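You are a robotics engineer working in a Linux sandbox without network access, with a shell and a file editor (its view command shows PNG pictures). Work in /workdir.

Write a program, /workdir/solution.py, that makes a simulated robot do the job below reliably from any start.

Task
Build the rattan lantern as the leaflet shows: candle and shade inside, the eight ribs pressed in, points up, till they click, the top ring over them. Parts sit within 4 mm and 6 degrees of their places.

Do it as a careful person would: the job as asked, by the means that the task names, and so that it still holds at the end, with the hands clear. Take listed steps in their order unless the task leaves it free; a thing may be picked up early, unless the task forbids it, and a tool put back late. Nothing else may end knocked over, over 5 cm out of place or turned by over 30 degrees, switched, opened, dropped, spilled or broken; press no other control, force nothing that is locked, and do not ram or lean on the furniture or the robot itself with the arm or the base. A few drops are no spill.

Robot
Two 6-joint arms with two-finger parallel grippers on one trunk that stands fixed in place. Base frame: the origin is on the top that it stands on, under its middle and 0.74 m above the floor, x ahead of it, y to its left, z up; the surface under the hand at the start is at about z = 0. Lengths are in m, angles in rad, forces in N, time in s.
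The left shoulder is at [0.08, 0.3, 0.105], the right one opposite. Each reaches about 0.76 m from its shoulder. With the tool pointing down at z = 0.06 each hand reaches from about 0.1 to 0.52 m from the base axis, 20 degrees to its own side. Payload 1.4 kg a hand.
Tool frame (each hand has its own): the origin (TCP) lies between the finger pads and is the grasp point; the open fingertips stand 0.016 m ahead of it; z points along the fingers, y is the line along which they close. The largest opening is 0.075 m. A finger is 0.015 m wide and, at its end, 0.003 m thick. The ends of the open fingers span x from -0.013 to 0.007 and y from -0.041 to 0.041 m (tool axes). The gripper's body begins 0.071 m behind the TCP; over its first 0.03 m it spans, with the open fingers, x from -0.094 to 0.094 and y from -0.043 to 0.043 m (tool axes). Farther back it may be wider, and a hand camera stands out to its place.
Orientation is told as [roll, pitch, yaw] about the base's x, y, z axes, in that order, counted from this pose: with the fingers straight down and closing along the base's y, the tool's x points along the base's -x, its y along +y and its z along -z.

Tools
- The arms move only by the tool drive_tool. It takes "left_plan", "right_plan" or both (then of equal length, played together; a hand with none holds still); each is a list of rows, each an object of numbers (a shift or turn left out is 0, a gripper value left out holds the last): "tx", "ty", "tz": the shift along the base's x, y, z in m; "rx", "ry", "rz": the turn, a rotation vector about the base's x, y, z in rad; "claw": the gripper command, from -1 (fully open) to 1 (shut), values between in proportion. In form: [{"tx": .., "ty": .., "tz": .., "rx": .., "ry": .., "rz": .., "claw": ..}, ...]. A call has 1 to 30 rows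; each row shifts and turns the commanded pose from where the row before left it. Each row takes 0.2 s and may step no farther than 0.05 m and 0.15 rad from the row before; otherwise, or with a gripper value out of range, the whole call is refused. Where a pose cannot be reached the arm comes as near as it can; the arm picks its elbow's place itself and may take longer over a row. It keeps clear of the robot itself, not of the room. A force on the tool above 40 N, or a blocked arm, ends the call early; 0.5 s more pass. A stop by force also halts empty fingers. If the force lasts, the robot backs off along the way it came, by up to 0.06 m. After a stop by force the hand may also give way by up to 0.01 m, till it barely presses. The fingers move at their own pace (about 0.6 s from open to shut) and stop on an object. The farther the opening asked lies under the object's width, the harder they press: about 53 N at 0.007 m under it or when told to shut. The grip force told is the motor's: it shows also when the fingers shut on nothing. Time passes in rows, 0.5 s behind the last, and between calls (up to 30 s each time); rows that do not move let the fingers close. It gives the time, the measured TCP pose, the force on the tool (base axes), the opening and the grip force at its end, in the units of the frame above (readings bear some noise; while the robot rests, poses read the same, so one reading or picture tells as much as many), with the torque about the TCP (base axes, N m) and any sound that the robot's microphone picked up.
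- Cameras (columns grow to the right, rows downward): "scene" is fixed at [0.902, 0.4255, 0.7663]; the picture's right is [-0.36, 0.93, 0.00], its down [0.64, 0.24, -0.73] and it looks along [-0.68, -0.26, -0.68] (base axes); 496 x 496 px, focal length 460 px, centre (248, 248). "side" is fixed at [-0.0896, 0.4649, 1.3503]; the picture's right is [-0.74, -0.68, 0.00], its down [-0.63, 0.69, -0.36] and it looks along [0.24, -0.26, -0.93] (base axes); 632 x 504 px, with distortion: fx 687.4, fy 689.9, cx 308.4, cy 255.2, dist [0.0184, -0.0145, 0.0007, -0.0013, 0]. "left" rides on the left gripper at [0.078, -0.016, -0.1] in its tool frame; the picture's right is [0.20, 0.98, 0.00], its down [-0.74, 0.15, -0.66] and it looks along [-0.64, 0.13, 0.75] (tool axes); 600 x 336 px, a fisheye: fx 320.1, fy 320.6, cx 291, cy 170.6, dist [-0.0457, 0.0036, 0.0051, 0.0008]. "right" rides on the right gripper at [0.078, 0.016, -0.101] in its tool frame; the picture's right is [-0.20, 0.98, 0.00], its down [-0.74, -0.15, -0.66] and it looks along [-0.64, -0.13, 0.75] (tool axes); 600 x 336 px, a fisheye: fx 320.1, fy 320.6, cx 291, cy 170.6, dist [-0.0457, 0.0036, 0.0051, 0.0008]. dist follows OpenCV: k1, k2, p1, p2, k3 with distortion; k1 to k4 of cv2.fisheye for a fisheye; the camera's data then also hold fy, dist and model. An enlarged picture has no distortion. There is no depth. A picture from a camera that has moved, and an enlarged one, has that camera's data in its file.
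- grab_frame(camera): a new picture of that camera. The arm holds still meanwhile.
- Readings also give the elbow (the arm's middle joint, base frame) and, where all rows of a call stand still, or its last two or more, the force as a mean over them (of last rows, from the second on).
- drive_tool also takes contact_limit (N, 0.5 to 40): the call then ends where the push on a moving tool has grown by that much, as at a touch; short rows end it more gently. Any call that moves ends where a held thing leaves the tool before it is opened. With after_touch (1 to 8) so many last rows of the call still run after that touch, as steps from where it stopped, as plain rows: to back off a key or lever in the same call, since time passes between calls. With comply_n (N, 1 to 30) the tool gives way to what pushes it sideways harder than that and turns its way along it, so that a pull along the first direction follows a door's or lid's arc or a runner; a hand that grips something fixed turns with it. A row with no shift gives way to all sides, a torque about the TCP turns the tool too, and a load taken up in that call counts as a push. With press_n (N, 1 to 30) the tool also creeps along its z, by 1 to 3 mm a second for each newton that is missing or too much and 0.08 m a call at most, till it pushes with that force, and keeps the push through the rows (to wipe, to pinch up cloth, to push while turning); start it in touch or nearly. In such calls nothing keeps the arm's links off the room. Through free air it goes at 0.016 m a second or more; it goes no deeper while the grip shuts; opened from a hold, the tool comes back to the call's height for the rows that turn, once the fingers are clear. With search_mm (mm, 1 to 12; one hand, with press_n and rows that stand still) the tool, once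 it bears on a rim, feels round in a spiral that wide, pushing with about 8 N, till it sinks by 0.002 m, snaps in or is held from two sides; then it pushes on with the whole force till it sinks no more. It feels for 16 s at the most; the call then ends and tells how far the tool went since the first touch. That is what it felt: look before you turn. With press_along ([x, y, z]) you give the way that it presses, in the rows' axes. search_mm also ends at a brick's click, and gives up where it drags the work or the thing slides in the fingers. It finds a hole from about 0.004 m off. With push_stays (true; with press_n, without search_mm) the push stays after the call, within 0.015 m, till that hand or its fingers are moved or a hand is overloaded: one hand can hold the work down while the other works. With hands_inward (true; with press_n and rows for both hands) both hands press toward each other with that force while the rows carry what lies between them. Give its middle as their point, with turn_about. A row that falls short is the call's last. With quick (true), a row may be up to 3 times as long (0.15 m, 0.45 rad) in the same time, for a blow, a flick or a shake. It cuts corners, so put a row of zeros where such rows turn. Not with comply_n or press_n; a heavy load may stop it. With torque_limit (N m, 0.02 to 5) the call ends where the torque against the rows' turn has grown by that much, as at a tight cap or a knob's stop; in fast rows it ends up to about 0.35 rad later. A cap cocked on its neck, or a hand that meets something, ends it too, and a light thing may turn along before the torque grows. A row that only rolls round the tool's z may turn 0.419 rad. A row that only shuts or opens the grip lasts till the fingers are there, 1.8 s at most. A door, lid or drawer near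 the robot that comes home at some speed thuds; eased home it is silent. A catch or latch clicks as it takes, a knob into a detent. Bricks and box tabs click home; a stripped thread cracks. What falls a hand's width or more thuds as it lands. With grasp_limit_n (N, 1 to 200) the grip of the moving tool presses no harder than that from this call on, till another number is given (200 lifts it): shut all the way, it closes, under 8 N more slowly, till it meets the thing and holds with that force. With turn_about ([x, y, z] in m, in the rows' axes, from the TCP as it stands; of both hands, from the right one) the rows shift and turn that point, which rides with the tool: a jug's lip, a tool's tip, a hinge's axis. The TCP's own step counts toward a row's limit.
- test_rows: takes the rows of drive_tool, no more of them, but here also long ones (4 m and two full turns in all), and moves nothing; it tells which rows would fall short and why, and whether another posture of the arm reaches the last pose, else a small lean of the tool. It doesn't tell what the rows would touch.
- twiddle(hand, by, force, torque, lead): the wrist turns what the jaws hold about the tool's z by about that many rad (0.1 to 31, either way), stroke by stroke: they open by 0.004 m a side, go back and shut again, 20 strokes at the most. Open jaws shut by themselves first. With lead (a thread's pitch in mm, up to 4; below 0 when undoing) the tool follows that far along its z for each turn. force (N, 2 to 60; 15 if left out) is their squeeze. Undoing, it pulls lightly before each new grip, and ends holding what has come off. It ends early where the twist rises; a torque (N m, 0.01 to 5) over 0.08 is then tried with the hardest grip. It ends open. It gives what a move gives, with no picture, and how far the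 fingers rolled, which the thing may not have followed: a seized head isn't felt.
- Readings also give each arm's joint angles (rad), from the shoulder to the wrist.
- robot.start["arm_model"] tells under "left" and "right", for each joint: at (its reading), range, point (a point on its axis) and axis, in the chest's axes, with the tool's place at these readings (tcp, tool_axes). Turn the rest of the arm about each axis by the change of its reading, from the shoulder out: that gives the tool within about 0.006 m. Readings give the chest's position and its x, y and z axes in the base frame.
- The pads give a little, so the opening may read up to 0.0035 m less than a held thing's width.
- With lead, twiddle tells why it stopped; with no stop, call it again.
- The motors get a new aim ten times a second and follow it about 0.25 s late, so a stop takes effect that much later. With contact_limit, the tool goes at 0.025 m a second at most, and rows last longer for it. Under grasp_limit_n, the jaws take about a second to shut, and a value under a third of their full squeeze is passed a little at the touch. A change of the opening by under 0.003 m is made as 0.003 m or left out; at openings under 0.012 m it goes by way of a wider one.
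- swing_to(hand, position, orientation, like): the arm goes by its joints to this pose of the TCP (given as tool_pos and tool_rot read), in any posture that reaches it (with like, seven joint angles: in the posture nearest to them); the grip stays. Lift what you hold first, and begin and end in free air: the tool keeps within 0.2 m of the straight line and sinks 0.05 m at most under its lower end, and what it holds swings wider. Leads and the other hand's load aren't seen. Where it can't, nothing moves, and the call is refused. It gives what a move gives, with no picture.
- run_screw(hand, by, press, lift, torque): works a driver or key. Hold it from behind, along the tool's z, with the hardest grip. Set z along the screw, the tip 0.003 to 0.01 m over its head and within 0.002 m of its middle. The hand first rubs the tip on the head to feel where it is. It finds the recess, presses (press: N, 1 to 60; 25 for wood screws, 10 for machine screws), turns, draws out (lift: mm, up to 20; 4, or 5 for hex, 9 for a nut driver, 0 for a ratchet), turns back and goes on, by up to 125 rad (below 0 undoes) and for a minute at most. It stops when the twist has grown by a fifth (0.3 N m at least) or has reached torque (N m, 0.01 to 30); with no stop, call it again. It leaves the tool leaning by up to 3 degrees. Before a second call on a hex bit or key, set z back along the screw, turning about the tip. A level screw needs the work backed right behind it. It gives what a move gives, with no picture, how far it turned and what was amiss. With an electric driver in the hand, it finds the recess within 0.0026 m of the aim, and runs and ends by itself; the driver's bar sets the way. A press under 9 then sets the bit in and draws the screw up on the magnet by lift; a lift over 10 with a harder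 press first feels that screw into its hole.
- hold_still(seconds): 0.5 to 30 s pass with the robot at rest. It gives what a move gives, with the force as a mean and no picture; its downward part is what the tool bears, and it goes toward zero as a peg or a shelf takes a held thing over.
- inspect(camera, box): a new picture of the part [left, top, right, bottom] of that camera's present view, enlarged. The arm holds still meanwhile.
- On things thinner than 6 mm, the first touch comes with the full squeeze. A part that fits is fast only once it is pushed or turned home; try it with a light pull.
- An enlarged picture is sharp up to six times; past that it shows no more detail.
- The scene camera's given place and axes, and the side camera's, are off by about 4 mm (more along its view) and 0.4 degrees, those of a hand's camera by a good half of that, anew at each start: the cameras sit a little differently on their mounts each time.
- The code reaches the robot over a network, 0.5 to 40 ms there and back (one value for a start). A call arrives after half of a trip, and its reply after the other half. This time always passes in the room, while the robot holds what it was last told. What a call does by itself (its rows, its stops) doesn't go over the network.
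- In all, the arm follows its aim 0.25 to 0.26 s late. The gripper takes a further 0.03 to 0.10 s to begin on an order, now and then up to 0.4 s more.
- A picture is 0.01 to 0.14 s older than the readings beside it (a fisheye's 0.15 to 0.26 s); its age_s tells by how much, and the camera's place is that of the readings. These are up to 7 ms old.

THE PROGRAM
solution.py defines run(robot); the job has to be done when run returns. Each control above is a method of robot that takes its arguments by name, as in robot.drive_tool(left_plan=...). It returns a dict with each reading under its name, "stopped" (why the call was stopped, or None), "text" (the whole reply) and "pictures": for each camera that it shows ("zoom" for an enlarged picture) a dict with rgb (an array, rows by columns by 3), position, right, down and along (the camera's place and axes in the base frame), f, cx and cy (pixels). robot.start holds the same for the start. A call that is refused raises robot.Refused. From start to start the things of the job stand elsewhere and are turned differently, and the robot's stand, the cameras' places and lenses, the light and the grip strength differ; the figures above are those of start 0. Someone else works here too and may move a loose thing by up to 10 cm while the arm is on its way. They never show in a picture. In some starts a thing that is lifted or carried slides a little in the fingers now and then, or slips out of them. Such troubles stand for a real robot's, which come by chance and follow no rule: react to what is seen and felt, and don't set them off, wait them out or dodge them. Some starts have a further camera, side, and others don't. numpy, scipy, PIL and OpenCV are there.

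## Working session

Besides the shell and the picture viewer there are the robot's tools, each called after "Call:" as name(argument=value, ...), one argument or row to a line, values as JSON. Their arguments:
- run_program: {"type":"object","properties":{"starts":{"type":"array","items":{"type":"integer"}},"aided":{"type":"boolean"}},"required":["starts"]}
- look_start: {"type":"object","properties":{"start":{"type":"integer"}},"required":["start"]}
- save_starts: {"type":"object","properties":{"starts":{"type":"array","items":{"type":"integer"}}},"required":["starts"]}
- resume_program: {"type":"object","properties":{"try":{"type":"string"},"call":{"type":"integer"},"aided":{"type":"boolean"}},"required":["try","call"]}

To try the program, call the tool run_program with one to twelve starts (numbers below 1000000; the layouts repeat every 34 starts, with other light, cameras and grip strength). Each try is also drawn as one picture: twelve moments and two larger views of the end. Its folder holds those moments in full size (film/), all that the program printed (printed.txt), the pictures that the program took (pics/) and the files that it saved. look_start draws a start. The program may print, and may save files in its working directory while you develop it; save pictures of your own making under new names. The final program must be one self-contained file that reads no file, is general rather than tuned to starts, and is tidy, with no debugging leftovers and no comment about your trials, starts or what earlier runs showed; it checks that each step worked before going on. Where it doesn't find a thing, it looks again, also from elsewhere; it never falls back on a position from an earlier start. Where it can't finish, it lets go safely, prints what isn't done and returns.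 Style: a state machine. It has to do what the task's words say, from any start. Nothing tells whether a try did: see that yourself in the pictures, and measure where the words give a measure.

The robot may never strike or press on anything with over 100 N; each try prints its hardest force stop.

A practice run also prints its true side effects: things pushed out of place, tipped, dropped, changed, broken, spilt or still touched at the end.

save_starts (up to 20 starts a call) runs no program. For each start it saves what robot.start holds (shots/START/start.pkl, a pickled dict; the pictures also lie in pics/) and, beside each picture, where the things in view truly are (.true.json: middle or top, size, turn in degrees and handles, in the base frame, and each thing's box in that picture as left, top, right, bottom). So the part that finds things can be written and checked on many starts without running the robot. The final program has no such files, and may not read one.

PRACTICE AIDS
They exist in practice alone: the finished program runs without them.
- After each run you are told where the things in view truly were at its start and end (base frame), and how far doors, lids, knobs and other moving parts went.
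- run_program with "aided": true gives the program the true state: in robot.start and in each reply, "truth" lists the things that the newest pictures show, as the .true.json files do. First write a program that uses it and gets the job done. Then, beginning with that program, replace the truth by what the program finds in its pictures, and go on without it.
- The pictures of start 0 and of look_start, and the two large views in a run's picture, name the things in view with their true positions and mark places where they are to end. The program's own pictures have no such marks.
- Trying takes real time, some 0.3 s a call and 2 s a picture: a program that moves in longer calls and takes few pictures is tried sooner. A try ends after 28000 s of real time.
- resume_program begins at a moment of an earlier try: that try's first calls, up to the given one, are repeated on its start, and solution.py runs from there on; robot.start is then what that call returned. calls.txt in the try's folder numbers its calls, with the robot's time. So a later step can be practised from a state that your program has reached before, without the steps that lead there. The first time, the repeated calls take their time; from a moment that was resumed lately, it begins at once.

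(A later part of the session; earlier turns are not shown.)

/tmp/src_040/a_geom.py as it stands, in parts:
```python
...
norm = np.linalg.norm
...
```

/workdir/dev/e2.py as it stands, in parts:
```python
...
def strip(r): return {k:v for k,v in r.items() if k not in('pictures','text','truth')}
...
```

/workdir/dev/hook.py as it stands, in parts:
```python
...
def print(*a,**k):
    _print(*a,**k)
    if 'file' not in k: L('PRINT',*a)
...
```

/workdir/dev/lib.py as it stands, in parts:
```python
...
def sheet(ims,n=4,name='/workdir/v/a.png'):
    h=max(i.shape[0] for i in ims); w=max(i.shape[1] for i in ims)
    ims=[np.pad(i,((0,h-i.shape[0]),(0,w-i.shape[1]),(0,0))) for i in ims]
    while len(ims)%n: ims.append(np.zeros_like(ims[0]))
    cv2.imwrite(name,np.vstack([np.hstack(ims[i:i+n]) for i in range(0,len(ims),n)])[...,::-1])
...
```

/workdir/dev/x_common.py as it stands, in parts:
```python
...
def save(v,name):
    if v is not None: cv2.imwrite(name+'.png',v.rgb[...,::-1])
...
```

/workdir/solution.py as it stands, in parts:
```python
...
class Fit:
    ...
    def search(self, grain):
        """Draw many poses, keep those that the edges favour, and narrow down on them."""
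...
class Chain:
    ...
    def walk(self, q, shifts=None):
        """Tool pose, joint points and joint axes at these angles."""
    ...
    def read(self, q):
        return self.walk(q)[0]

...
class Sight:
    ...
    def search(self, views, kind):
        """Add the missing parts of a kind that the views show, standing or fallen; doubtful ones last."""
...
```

View /workdir/runs/041_start3403/film.png

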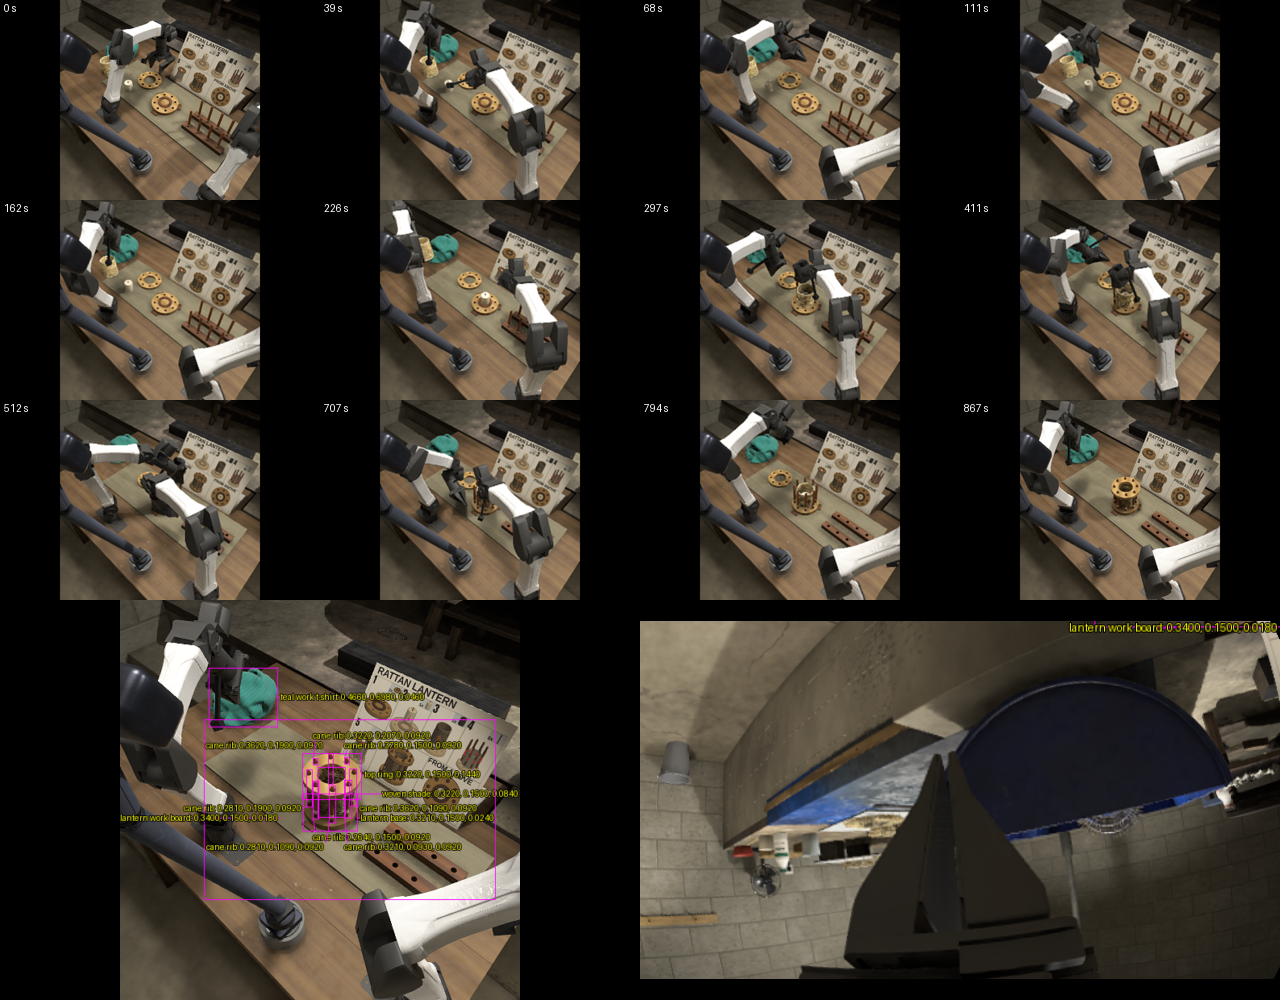

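```bash
cd /workdir && cat > /tmp/chk041.py <<'EOF'
import numpy as np, glob
from PIL import Image, ImageDraw
# end truth as printed by run 041: base xy, candle, shade, ring, ribs
D={
3401:((.321,.149),(.322,.15,.069),(.322,.148,.084),(.321,.149,.144),[(.378,.15),(.361,.109),(.264,.149),(.321,.092),(.28,.19),(.361,.19),(.32,.206),(.28,.109)],-90),
3403:((.321,.15),(.323,.15,.069),(.322,.15,.084),(.322,.15,.144),[(.362,.109),(.264,.15),(.321,.093),(.281,.109),(.378,.15),(.362,.19),(.322,.207),(.281,.19)],-90),
3408:((.322,.15),(.323,.15,.069),(.323,.151,.084),(.323,.15,.144),[(.362,.11),(.265,.15),(.322,.093),(.282,.11),(.379,.151),(.321,.207),(.362,.191),(.281,.19)],-90),
3409:((.321,.151),(.322,.151,.069),(.322,.152,.084),(.321,.151,.144),[(.361,.11),(.264,.151),(.32,.094),(.28,.111),(.378,.15),(.362,.191),(.281,.191),(.322,.208)],-91),
3412:((.321,-.15),(.322,-.15,.069),(.321,-.151,.084),(.322,-.151,.144),[(.281,-.11),(.264,-.151),(.281,-.191),(.321,-.093),(.361,-.11),(.362,-.191),(.378,-.15),(.321,-.207)],-90),
3415:((.319,.151),(.32,.151,.069),(.321,.15,.084),(.32,.152,.144),[(.376,.15),(.359,.11),(.318,.094),(.278,.111),(.262,.152),(.28,.192),(.36,.19),(.32,.208)],-91),
3418:((.319,.149),(.32,.149,.069),(.321,.148,.084),(.319,.148,.144),[(.36,.109),(.262,.148),(.32,.092),(.28,.108),(.376,.149),(.278,.188),(.318,.206),(.359,.189)],-89),
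3419:((.322,.1),(.323,.099,.069),(.322,.102,.084),(.322,.099,.144),[(.379,.1),(.362,.059),(.265,.1),(.281,.06),(.321,.043),(.281,.14),(.362,.14),(.322,.157)],-90),
3426:((.272,.15),(.273,.15,.069),(.272,.151,.084),(.272,.15,.144),[(.312,.11),(.272,.093),(.231,.109),(.215,.149),(.329,.15),(.312,.19),(.271,.207),(.231,.19)],-90),
3428:((.321,.049),(.322,.05,.069),(.323,.049,.084),(.321,.049,.144),[(.378,.05),(.362,.01),(.322,-.008),(.281,.008),(.28,.089),(.32,.106),(.264,.049),(.361,.09)],-89),
3429:((.32,.048),(.321,.048,.069),(.321,.048,.084),(.319,.048,.144),[(.377,.049),(.361,.009),(.321,-.009),(.28,.007),(.279,.088),(.319,.105),(.263,.047),(.359,.089)],-89),
3430:((.321,.15),(.322,.15,.069),(.322,.15,.084),(.322,.15,.144),[(.361,.11),(.264,.15),(.321,.093),(.281,.11),(.378,.15),(.321,.207),(.361,.191),(.281,.191)],-90)}
for k,(b,c,s,r,ribs,t) in D.items():
    b=np.array(b); a=np.radians(t+45*np.arange(8)); holes=b+.057*np.c_[np.cos(a),np.sin(a)]
    d=np.linalg.norm(np.array(ribs)[:,None]-holes,axis=2)
    print(k,'candle %.1f shade %.1f ring %.1f worst rib %.1f mm, holes filled %d'%(*[1e3*np.linalg.norm(np.array(p[:2])-b) for p in (c,s,r)],1e3*d.min(1).max(),len(set(d.argmin(1)))))
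W=400; sheet=Image.new('RGB',(4*W,3*W))
for i,k in enumerate(D):
    im=Image.open(sorted(glob.glob(f'runs/041_start{k}/film/*.png'))[-1]).convert('RGB')
    w,h=im.size; im=im.crop((int(.15*w),int(.15*h),int(.85*w),int(.85*h))).resize((W,W),Image.LANCZOS)
    ImageDraw.Draw(im).text((5,5),str(k),fill='yellow'); sheet.paste(im,((i%4)*W,(i//4)*W))
sheet.save('/tmp/ends041.png')
EOF
python /tmp/chk041.py; for s in 3403 3426; do cat runs/041_start$s/printed.txt; head -3 runs/041_start$s/calls.txt | cut -c1-200; done
```

```text
3401 candle 1.4 shade 1.4 ring 0.0 worst rib 1.0 mm, holes filled 8
3403 candle 2.0 shade 1.0 ring 1.0 worst rib 1.0 mm, holes filled 8
3408 candle 1.0 shade 1.4 ring 1.0 worst rib 1.0 mm, holes filled 8
3409 candle 1.0 shade 1.4 ring 0.0 worst rib 1.1 mm, holes filled 8
3412 candle 1.0 shade 1.0 ring 1.4 worst rib 1.0 mm, holes filled 8
3415 candle 1.0 shade 2.2 ring 1.4 worst rib 0.6 mm, holes filled 8
3418 candle 1.0 shade 2.2 ring 1.0 worst rib 1.1 mm, holes filled 8
3419 candle 1.4 shade 2.0 ring 1.0 worst rib 1.0 mm, holes filled 8
3426 candle 1.0 shade 1.0 ring 0.0 worst rib 1.0 mm, holes filled 8
3428 candle 1.4 shade 2.0 ring 0.0 worst rib 1.0 mm, holes filled 8
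3429 candle 1.0 shade 1.0 ring 1.0 worst rib 0.6 mm, holes filled 8
3430 candle 1.0 shade 1.0 ring 1.0 worst rib 0.8 mm, holes filled 8
approach: the ring is not where it was seen
carry: the left arm stopped in row 4 (left hand): the held thing left the tool; the commanded pose is now the measured one
All parts are in their places; 8 of 8 ribs were heard to click.
1 0.1 s test_rows
2 1.8 s drive_tool
3 1.8 s test_rows
carry: the right arm stopped in row 15 (right hand): the held thing left the tool; the commanded pose is now the measured one
All parts are in their places; 8 of 8 ribs were heard to click.
1 0.0 s test_rows
2 1.8 s drive_tool
3 1.8 s test_rows
```

View /tmp/ends041.png

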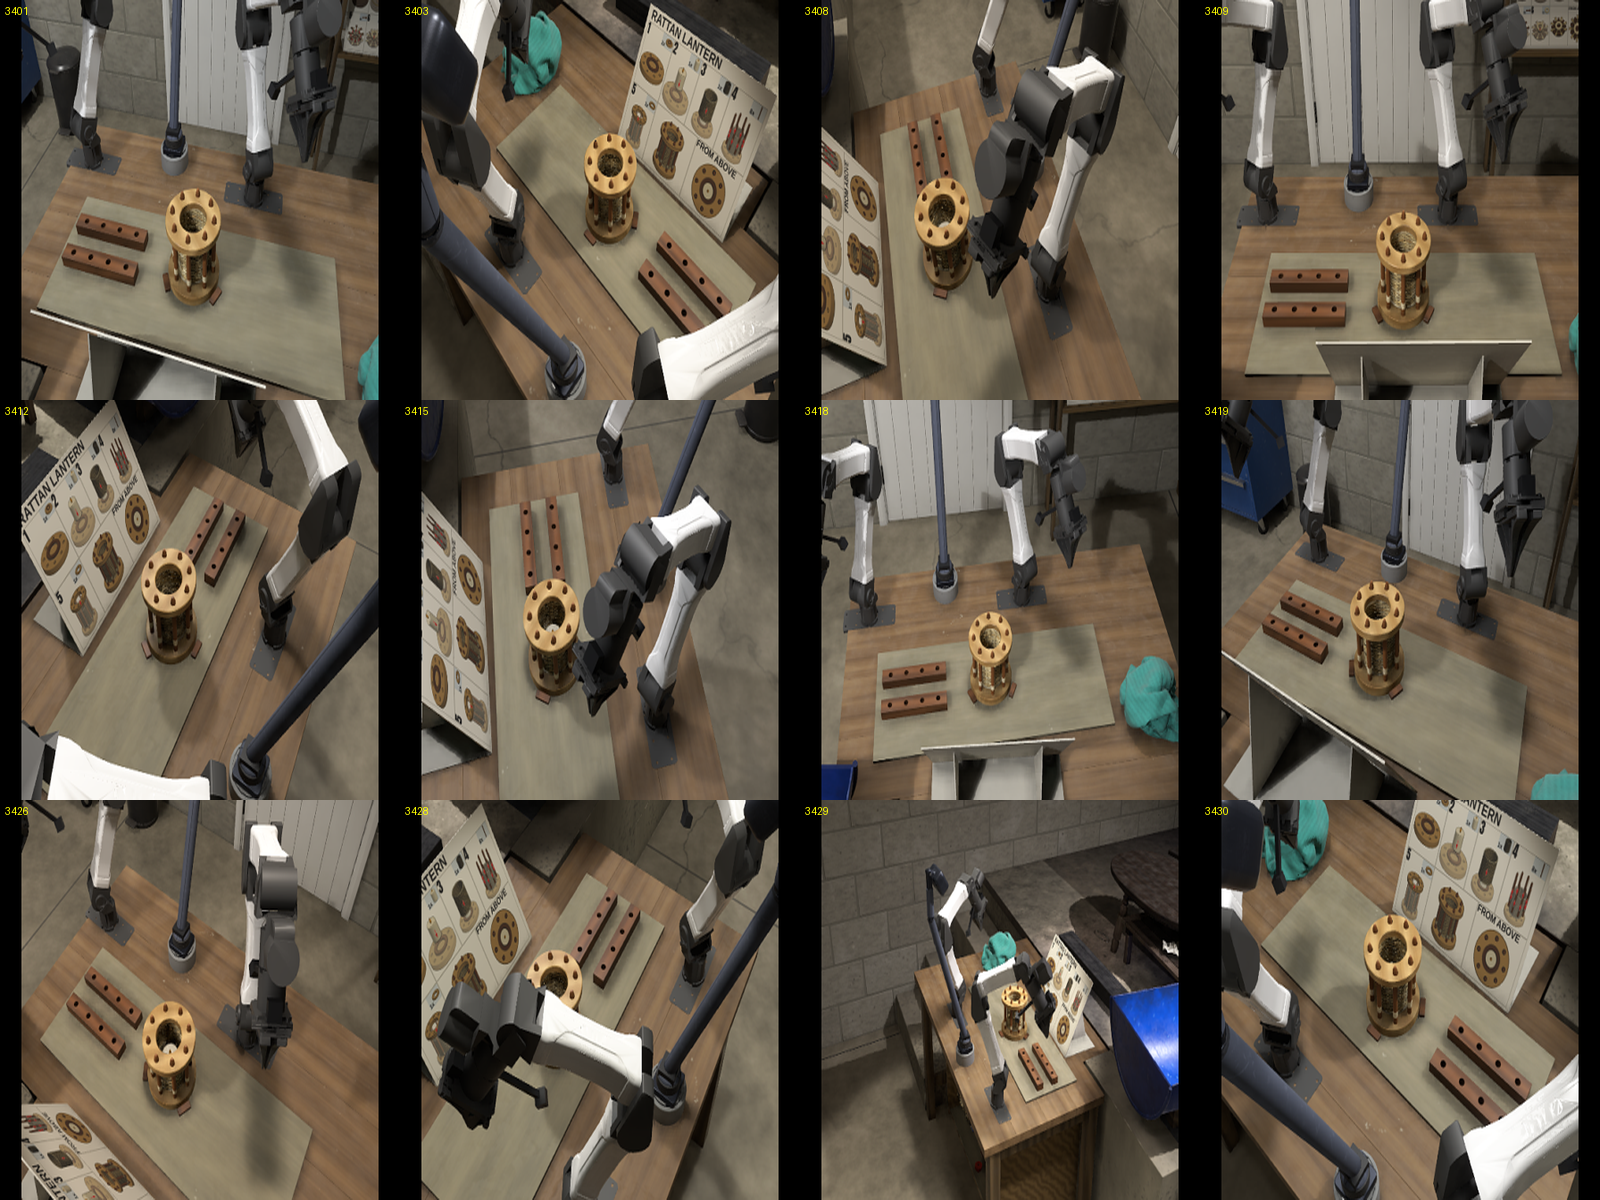

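```bash
cd /workdir && cat > /tmp/unused.py <<'EOF'
import ast,re,collections,tokenize,io
src=open('solution.py').read(); t=ast.parse(src)
words=collections.Counter(tok.string for tok in tokenize.generate_tokens(io.StringIO(src).readline) if tok.type==tokenize.NAME)
names=[]
for n in ast.walk(t):
    if isinstance(n,(ast.FunctionDef,ast.ClassDef)): names.append(n.name)
    if isinstance(n,(ast.Import,ast.ImportFrom)): names+= [a.asname or a.name for a in n.names]
for n in t.body:
    if isinstance(n,ast.Assign):
        for x in n.targets: names+=[y.id for y in ast.walk(x) if isinstance(y,ast.Name)]
print('used once:',[n for n in names if words[n]<2 and not n.startswith('__')])
print('prints:'); [print('  ',i+1,l.strip()) for i,l in enumerate(src.splitlines()) if 'print(' in l]
print('comments:'); [print('  ',tok.start[0],tok.string) for tok in tokenize.generate_tokens(io.StringIO(src).readline) if tok.type==tokenize.COMMENT]
print('suspect:'); [print('  ',i+1,l.strip()) for i,l in enumerate(src.splitlines()) if re.search(r'(?i)\b(trial|earlier|debug|truth|aided|imwrite|imread|np\.load|np\.save|sleep|layout|runs?\b)',l)]
EOF
python /tmp/unused.py
```

```text
used once: []
prints:
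   2128 print(text)
   2434 print(f"All parts are in their places; {self.rig.clicks} of {len(HOLES)} ribs were heard to click.")
   2452 print("Not done:", ", ".join(left) or "drawing the hands back")
comments:
   26 # ---------------------------------------------------------------- geometry
   149 # ---------------------------------------------------------------- solids
   150 # Each tells how far points lie from it, and which points it hides from an eye.
   226 # ---------------------------------------------------------------- pictures
   228 # Mixes of the logarithms of red, green and blue.
   330 # ---------------------------------------------------------------- fitting outlines
   507 # Each pose is tried with several shifts of each camera, and keeps the best of them.
   576 # ---------------------------------------------------------------- the kit
   577 # A part's pose is the middle of its underside, with z along its axis.
   731 # ---------------------------------------------------------------- finding parts
   862 # ---------------------------------------------------------------- arm model
   1054 # ---------------------------------------------------------------- driving and looking
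   1060 # Balls that fill a finger (x, z, radius) and the rest of the hand (x, y, z, radius), in mm.
   1421 # ---------------------------------------------------------------- what is where, and how to move it
   1786 # ---------------------------------------------------------------- looking for and at parts
   2093 # ---------------------------------------------------------------- the job
   2132 # What is in the hand
   2257 # States
suspect:
   1560 """Ribs that stand on the board stand in a rack, which runs on to the next of them."""
   2119 def run(self, state):
   2455 def run(robot):
   2457 job.run(job.begin)
```

```bash
cd /workdir && cat src/f_sight.py
```

```text
# ---------------------------------------------------------------- looking for and at parts

NARROW = 0.004
CERTAIN = 0.7
NO_POINTS = np.zeros((0, 3))
BASE_PLAY = spread_of(0.001, 0.0002, 0.002, 0.012)


class Sight:
    """Moves the cameras about and keeps the world up to date with what they see."""

    def __init__(self, rig):
        self.rig, self.world, self.base_doubt = rig, None, None
        self.calibrated = self.surveyed = False

    def obstacles(self):
        known = self.world.obstacles() if self.world else MAST
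        return known + [TABLE if self.surveyed else UNSEEN]

    def park(self, arm, away_from=(), showing=NO_POINTS):
        """Draw an arm back, clear of these solids and leaving these points to the fixed cameras."""
        rests = arm.rests()
        cost = np.linspace(0, 0.15, len(rests.p))
        if away_from:
            cost += 10 * np.maximum(0.1 - arm.clearance(rests, away_from), 0)
        for eye, _ in self.rig.fixed.values() if len(showing) else []:
            cost += [arm.solid(rests[k]).hides(showing, eye.p).mean() for k in range(len(cost))]
        if not arm.go_to_any(rests[np.argsort(cost)], self.obstacles(), 0.01, NARROW):
            raise Trouble(f"the {arm.side} arm finds no way back")

    def aim_at(self, arm, wish, avoiding=()):
        """Bring an arm's camera to the wished view; tell whether it got there."""
        screens = [arm.other.solid()] + (self.world.screens() if self.world else [])
        hands = arm.vantages(wish, screens)[0]
        return arm.go_to_any(hands, self.obstacles() + list(avoiding), 0.03, NARROW)

    def find_base(self):
        """Look with the fixed cameras, the arms out of their way; failing that, with the hands'."""
        rig = self.rig
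        middle = lattice(np.linspace(0.24, 0.4, 7), np.linspace(-0.3, 0.3, 21), [BOARD])
        for arm in rig.arms.values():
            self.park(arm, showing=middle)
        if any(map(self.spot_base, rig.fixed)):
            return
        for arm in rig.arms.values():
            for inward in 0.15, 0.3, 0.0:
                spot = arm.foot + 0.25 * AHEAD - inward * np.sign(arm.foot[1]) * LEFT
                if self.aim_at(arm, Wish(spot + 2 * HOLES, 0.4, 60)) and self.spot_base(arm.side):
                    return
            self.park(arm)
        raise Trouble("the lantern's base is not in sight")

    def spot_base(self, name):
        """Look for the base with one camera; tell whether it showed. The top ring is much like it."""
        for place in base_places(self.rig.frame(name))[:3]:
            pose = Pose(place)
            if self.rig.sees(name, BASE.rims(pose), []) > 0.6:
                view = self.rig.zoom(name, BASE.rims(pose), 0.015)
                base, ring = (Fit([view], kind.shape, pose, spread_of(0.012, spin=kind.spin))
                              for kind in (BASE, RING))
                if base.support > max(0.55, ring.support):
                    self.world, self.base_doubt = World(base.pose), base.doubt
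                    return True
        return False

    def learn_from_base(self, name):
        """Better a camera's pose by a look at the base, if that shows well."""
        base = self.world.base
        eye, doubt = self.rig.eye(name)
        if self.rig.sees(name, BASE.rims(base), []) > 0.4:
            margin = 0.01 + 2 * np.sqrt(carried_to(doubt, eye.p, base.p).diagonal()[:3].max())
            fit = Fit([self.rig.zoom(name, BASE.rims(base), margin)], base_shape, base, spread_of())
            if fit.seen.sum() > max(0.5 * fit.expected.sum(), 70):
                self.rig.learn(fit)

    def calibrate(self):
        """Let every camera see the base, the hands' from several sides."""
        base = self.world.base
        holes = base.at(HOLES + (BASE_HEIGHT + 0.001) * UP)
        for arm in self.rig.arms.values():
            eyes = []
            while len(arm.chain.sightings) < 4:
                if len(eyes) == 9:
                    raise Trouble(f"the {arm.side} camera does not make out the base")
                if self.aim_at(arm, Wish(holes, 0.3, 55, eyes)):
                    self.learn_from_base(arm.side)
                eyes.append(self.rig.eye(arm.side)[0].p)
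            self.park(arm, showing=BASE.rims(base))
        self.settle_base()
        for name in self.rig.fixed:
            self.learn_from_base(name)
        self.calibrated = True

    def settle_base(self):
        """Shift and turn the base to where it best agrees with what both arms have seen."""
        base, chains = self.world.base, [arm.chain for arm in self.rig.arms.values()]
        firmness, pull = map(sum, zip(*(chain.pull_on(base) for chain in chains)))
        step = self.base_doubt @ np.linalg.solve(np.eye(6) + firmness @ self.base_doubt, pull)
        self.world = World(base.nudged(step))
        for chain in chains:
            chain.follow(self.world.base @ base.inverse)

    def follow_base(self, views):
        """If the lantern shows to have been pushed aside, move it in the world too."""
        world, rig = self.world, self.rig
        rims = BASE.rims(world.base)
        zooms = [rig.zoom(name, rims, 0.03) for name in rig.fixed if rig.sees(name, rims, []) > 0.5]
        views = self.best_views(views + zooms, Part(BASE, world.base))
        screens = [part.solid(-0.001) for part in world.built + world.loose]
        fit = Fit(views, world.shape, world.base, spread_of(0.012, 0.001, 0.005, 0.04), screens, grain=0.003)
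        if fit.support > 0.5 and norm(fit.pose.p - world.base.p) > 0.005:
            for part in world.built + world.open_seats:
                part.pose = fit.pose @ world.base.inverse @ part.pose
            world.base = fit.pose

    def sweep(self, spots):
        """Pictures of the table round each of these spots, from the arms that are near it."""
        views, tent = [], np.vstack([0.11 * heading(np.arange(6) * np.pi / 3) + 0.04 * UP, [0.15 * UP]])
        for arm in self.rig.arms.values():
            eyes = []
            for spot in spots:
                far, farther = (norm(spot - one.foot) for one in (arm, arm.other))
                for elevation in (65, 50, 45) if far <= farther else (50,) if far < 0.6 else ():
                    if self.aim_at(arm, Wish(spot + tent, 0.4, elevation, eyes[-2:])):
                        views.append(self.rig.frame(arm.side))
                        eyes.append(views[-1].pose.p)
            if eyes:
                self.park(arm, showing=np.array(spots))
        return views + [self.rig.frame(name) for name in self.rig.fixed]

    def survey(self, focus, wanted):
        """Look round the focus first, then all over the table, till every loose part is known."""
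        world, self.surveyed, views = self.world, False, []
        along = world.base.p + lattice([-0.03], [-0.27, 0.0, 0.22, 0.42], [0])
        beside = world.base.p + lattice([-0.16, 0.08], [-0.35, -0.1, 0.15, 0.4], [0])
        for spots in [[focus]] * (focus is not None) + [along, beside]:
            views = views[-8:] + self.sweep(spots)
            if focus is not None:
                self.follow_base(views)
            self.confirm(views, world.loose)
            for kind in METHODS:
                if world.missing(kind):
                    self.search(views, kind)
            if not any(map(world.missing, METHODS)):
                break
        self.surveyed = True
        if not those(wanted, world.loose):
            raise Trouble(f"no loose {wanted.name} is in sight")

    def best_views(self, views, part):
        """Those of the views that show most of a part, and most sharply."""
        points = part.kind.rims(part.pose, np.linspace(0, part.kind.height, 4))

        def worth(view):
            hidden = hidden_by(view.arms + self.world.screens(part), points, view.pose.p)
            shown = view.lens.inside(view.project(points)) & ~hidden
            return shown.mean() ** 2 / view.blur_at(part.middle)

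        return sorted(views, key=worth)[:-6:-1]

    def fit_part(self, views, part, doubt):
        world, kind = self.world, part.kind
        return Fit(views, kind.shape, part.pose, doubt, world.screens(part), world.twins(kind, part))

    def confirm(self, views, parts):
        """Forget those of the loose parts that these views show not to be in their places."""
        for part in list(parts):
            doubt = part.doubt + spread_of(0.002, 0.001, 0.02)
            fit = self.fit_part(self.best_views(views, part), part, doubt)
            if fit.support < 0.4 and fit.expected.sum() > (120 if part.kind is RIB else 70):
                self.world.loose.remove(part)

    def glance(self, but):
        """See with the fixed cameras that the bulky parts which the arms pass by have not been moved."""
        bulky = [part for part in self.world.loose if part.kind in (CANDLE, SHADE) and part is not but]
        if bulky:
            points = np.vstack([part.kind.rims(part.pose) for part in bulky])
            names = [name for name in self.rig.fixed if self.rig.sees(name, points, []) > 0.5]
            self.confirm([self.rig.zoom(name, points, 0.03) for name in names], bulky if names else [])
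        for part in set(bulky) - set(self.world.loose):
            raise Trouble(f"the {part.kind.name} has been moved")

    def search(self, views, kind):
        """Add the missing parts of a kind that the views show, standing or fallen; doubtful ones last."""
        world, finds = self.world, []
        volume = Volume(views, kind, world.board, world.screens(margin=0.003))
        for tilt in STANDING, FALLEN:
            wanted = world.missing(kind)
            if wanted:
                taken = world.screens() + MAST + [world.backdrop(0.012 * UP)]
                found = volume.candidates(taken, tilt)[:wanted + 3]
                guesses = {Part(kind, pose): merit for merit, pose in found if merit > 0.5 * found[0][0]}
                for guess, merit in guesses.items():
                    finds.append((self.try_guess(views, guess, list(guesses)[:wanted - 1]), merit))
                    if wanted == 1 and finds[-1][0].support > CERTAIN:
                        break
                self.adopt(kind, finds, 0.52)
        self.adopt(kind, finds, 0.4)

    def adopt(self, kind, finds, support):
        """Take the best of these fits with their merits for loose parts, if they have this support.

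        Any long brown edge is much like a fallen rib, so that has to show its band too.
        """
        world = self.world
        for fit, _ in sorted(finds, key=lambda find: -find[0].proof * find[1]):
            body = kind.balls(fit.pose)[:, :3]
            apart = all(np.median(other.solid().distance(body)) > 0 for other in world.loose + world.built)
            marked = kind is not RIB or fit.pose.tilt < 0.5 or kind.rightness(fit) > 0.19
            if fit.proof > 0.5 and fit.support > support and apart and marked and world.missing(kind):
                world.loose.append(Part(kind, fit.pose, fit.doubt))
        world.note_racks()

    def try_guess(self, views, guess, guesses):
        """The best fit near a guess, which the other guesses may hide.

        Of a fallen part the guess doesn't tell which end is which, nor of a stout one how it is turned.
        """
        world, kind, fits = self.world, guess.kind, []
        views = self.best_views(views, guess)
        twins = world.twins(kind) + [other.solid(0.002) for other in guesses if other is not guess]
        screens = world.screens() + world.racks_under([guess])
        fallen, stout = guess.pose.tilt > 1, kind.radius > 0.02
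        fine = spread_of(0.005, 0.005, 0.08, max(kind.spin, 0.008 / kind.height * fallen))
        fine[:3, :3] += np.outer(guess.pose.z, guess.pose.z) * (0.008 * fallen * (not stout)) ** 2

        def fit_near(pose, doubt, grain=0.003):
            doubt = carried_to(doubt, kind.middle(pose), pose.p)
            return Fit(views, kind.shape, pose, doubt, screens, twins, grain)

        for angle in (0, 0.8, -0.8, 1.6) if fallen and stout else (0,):
            pose = Pose(guess.middle, about(UP, angle) @ guess.pose.R) @ Pose(-kind.height / 2 * UP)
            fits.append(fit_near(fit_near(pose, 6 * fine, 0.008).pose if stout else pose, fine))
            if fits[-1].support > CERTAIN:
                break
        fits = [max(fits, key=lambda fit: fit.proof)]
        if fallen and kind.mark:
            fits.append(fit_near(kind.flipped(fits[0].pose if stout else guess.pose), fine))
        return max(fits, key=lambda fit: fit.proof + kind.rightness(fit))

    def face(self, arm, part, unlike):
        """Bring the arm's camera near a loose part, on another side than the given eye."""
        kind = part.kind
        points = kind.rims(part.pose, np.linspace(0.25, 1, 4) * kind.height)
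        distance = 0.15 + kind.radius + kind.height / 3
        return self.aim_at(arm, Wish(points, distance, 45, [unlike], twins=self.world.twins(kind, part)))

    def refind(self, arm, part, first=False):
        """Place a loose part as this arm's camera now sees it; tell how far that is from before.

        The first look has to show it; a later one only must not show it gone.
        """
        view = self.rig.zoom(arm.side, part.kind.rims(part.pose), 0.025)
        doubt = part.doubt + first * carried_to(view.doubt, view.pose.p, part.pose.p)
        view.doubt = spread_of(0.0003, 0.0003, 0.001, 0.001)
        fits = [self.fit_part([view], part, doubt + carried_to(extra, part.middle, part.pose.p))
                for extra in (spread_of(0.002, 0.002, 0.008, 0.02), spread_of(0.008, 0.002, 0.03, 0.1))]
        fit = fits[int(fits[1].support > fits[0].support + 0.15)]
        least = 0.45 if part.kind is RIB else 0.36
        if fit.support < least if first else fit.seen.sum() < 0.32 * (fit.expected.sum() - 6):
            self.world.loose.remove(part)
            raise Trouble(f"the {part.kind.name} is not where it was seen")
        if part.pose.tilt > 1 and part.kind.rightness(fit) < -0.17:
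            part.pose, part.doubt = part.kind.flipped(fit.pose), spread_of(0.003, 0.002, 0.03, 0.05)
            raise Trouble(f"the {part.kind.name} lies the other way round")
        if fit.support < 0.5 and not first:
            return 0.0
        before, part.pose, part.doubt = part.middle, fit.pose, fit.doubt
        return norm(part.middle - before)

    def post(self, watcher, seat, avoiding, unlike=()):
        return self.aim_at(watcher, self.world.wish_for(seat, unlike), avoiding)

    def anchored(self, name, part):
        """An enlarged view of a part at the lantern, posed by the lantern in it; None if it can't be."""
        world, kind = self.world, part.kind
        points = kind.rims(part.pose, (0.02, 0.07) if kind is RIB else None)
        if self.rig.sees(name, points, world.screens(part)) < 0.3:
            return None
        view = self.rig.zoom(name, np.vstack([points, BASE.rims(world.base)]), 0.012)
        view.doubt = view.doubt + carried_to(BASE_PLAY, world.base.p, view.pose.p)
        screens = [other.solid(-0.001) for other in world.built + world.loose] + [part.solid(0.003)]
        fit = Fit([view], world.shape, world.base, spread_of(), screens, grain=0.002)
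        if fit.support < 0.4:
            return None
        view.pose, view.doubt = fit.poses()[1], fit.eye_doubts[0] + spread_of(5e-5, 5e-5, 1e-4, 1e-4)
        return view

    def measure(self, part, seat, watcher, extra, sure):
        """A fit of a part near its seat, from more sides till its place is sure to this much."""
        names, views, fit = list(self.rig.lenses), [], None
        for more in range(3):
            if more and not self.post(watcher, seat, extra, [view.pose.p for view in views]):
                continue
            views += filter(None, (self.anchored(name, part) for name in names))
            names = [watcher.side]
            for doubt in part.doubt, 4 * part.doubt + spread_of(0.008, 0.006, 0.08):
                fit = self.fit_part(views, part, doubt)
                if fit.supports[:1].sum() > 0.55 or fit.support > 0.45:
                    break
            else:
                fit = None
            if fit is not None and np.linalg.eigvalsh(fit.doubt[:2, :2]).max() < sure ** 2:
                break
        return fit
```

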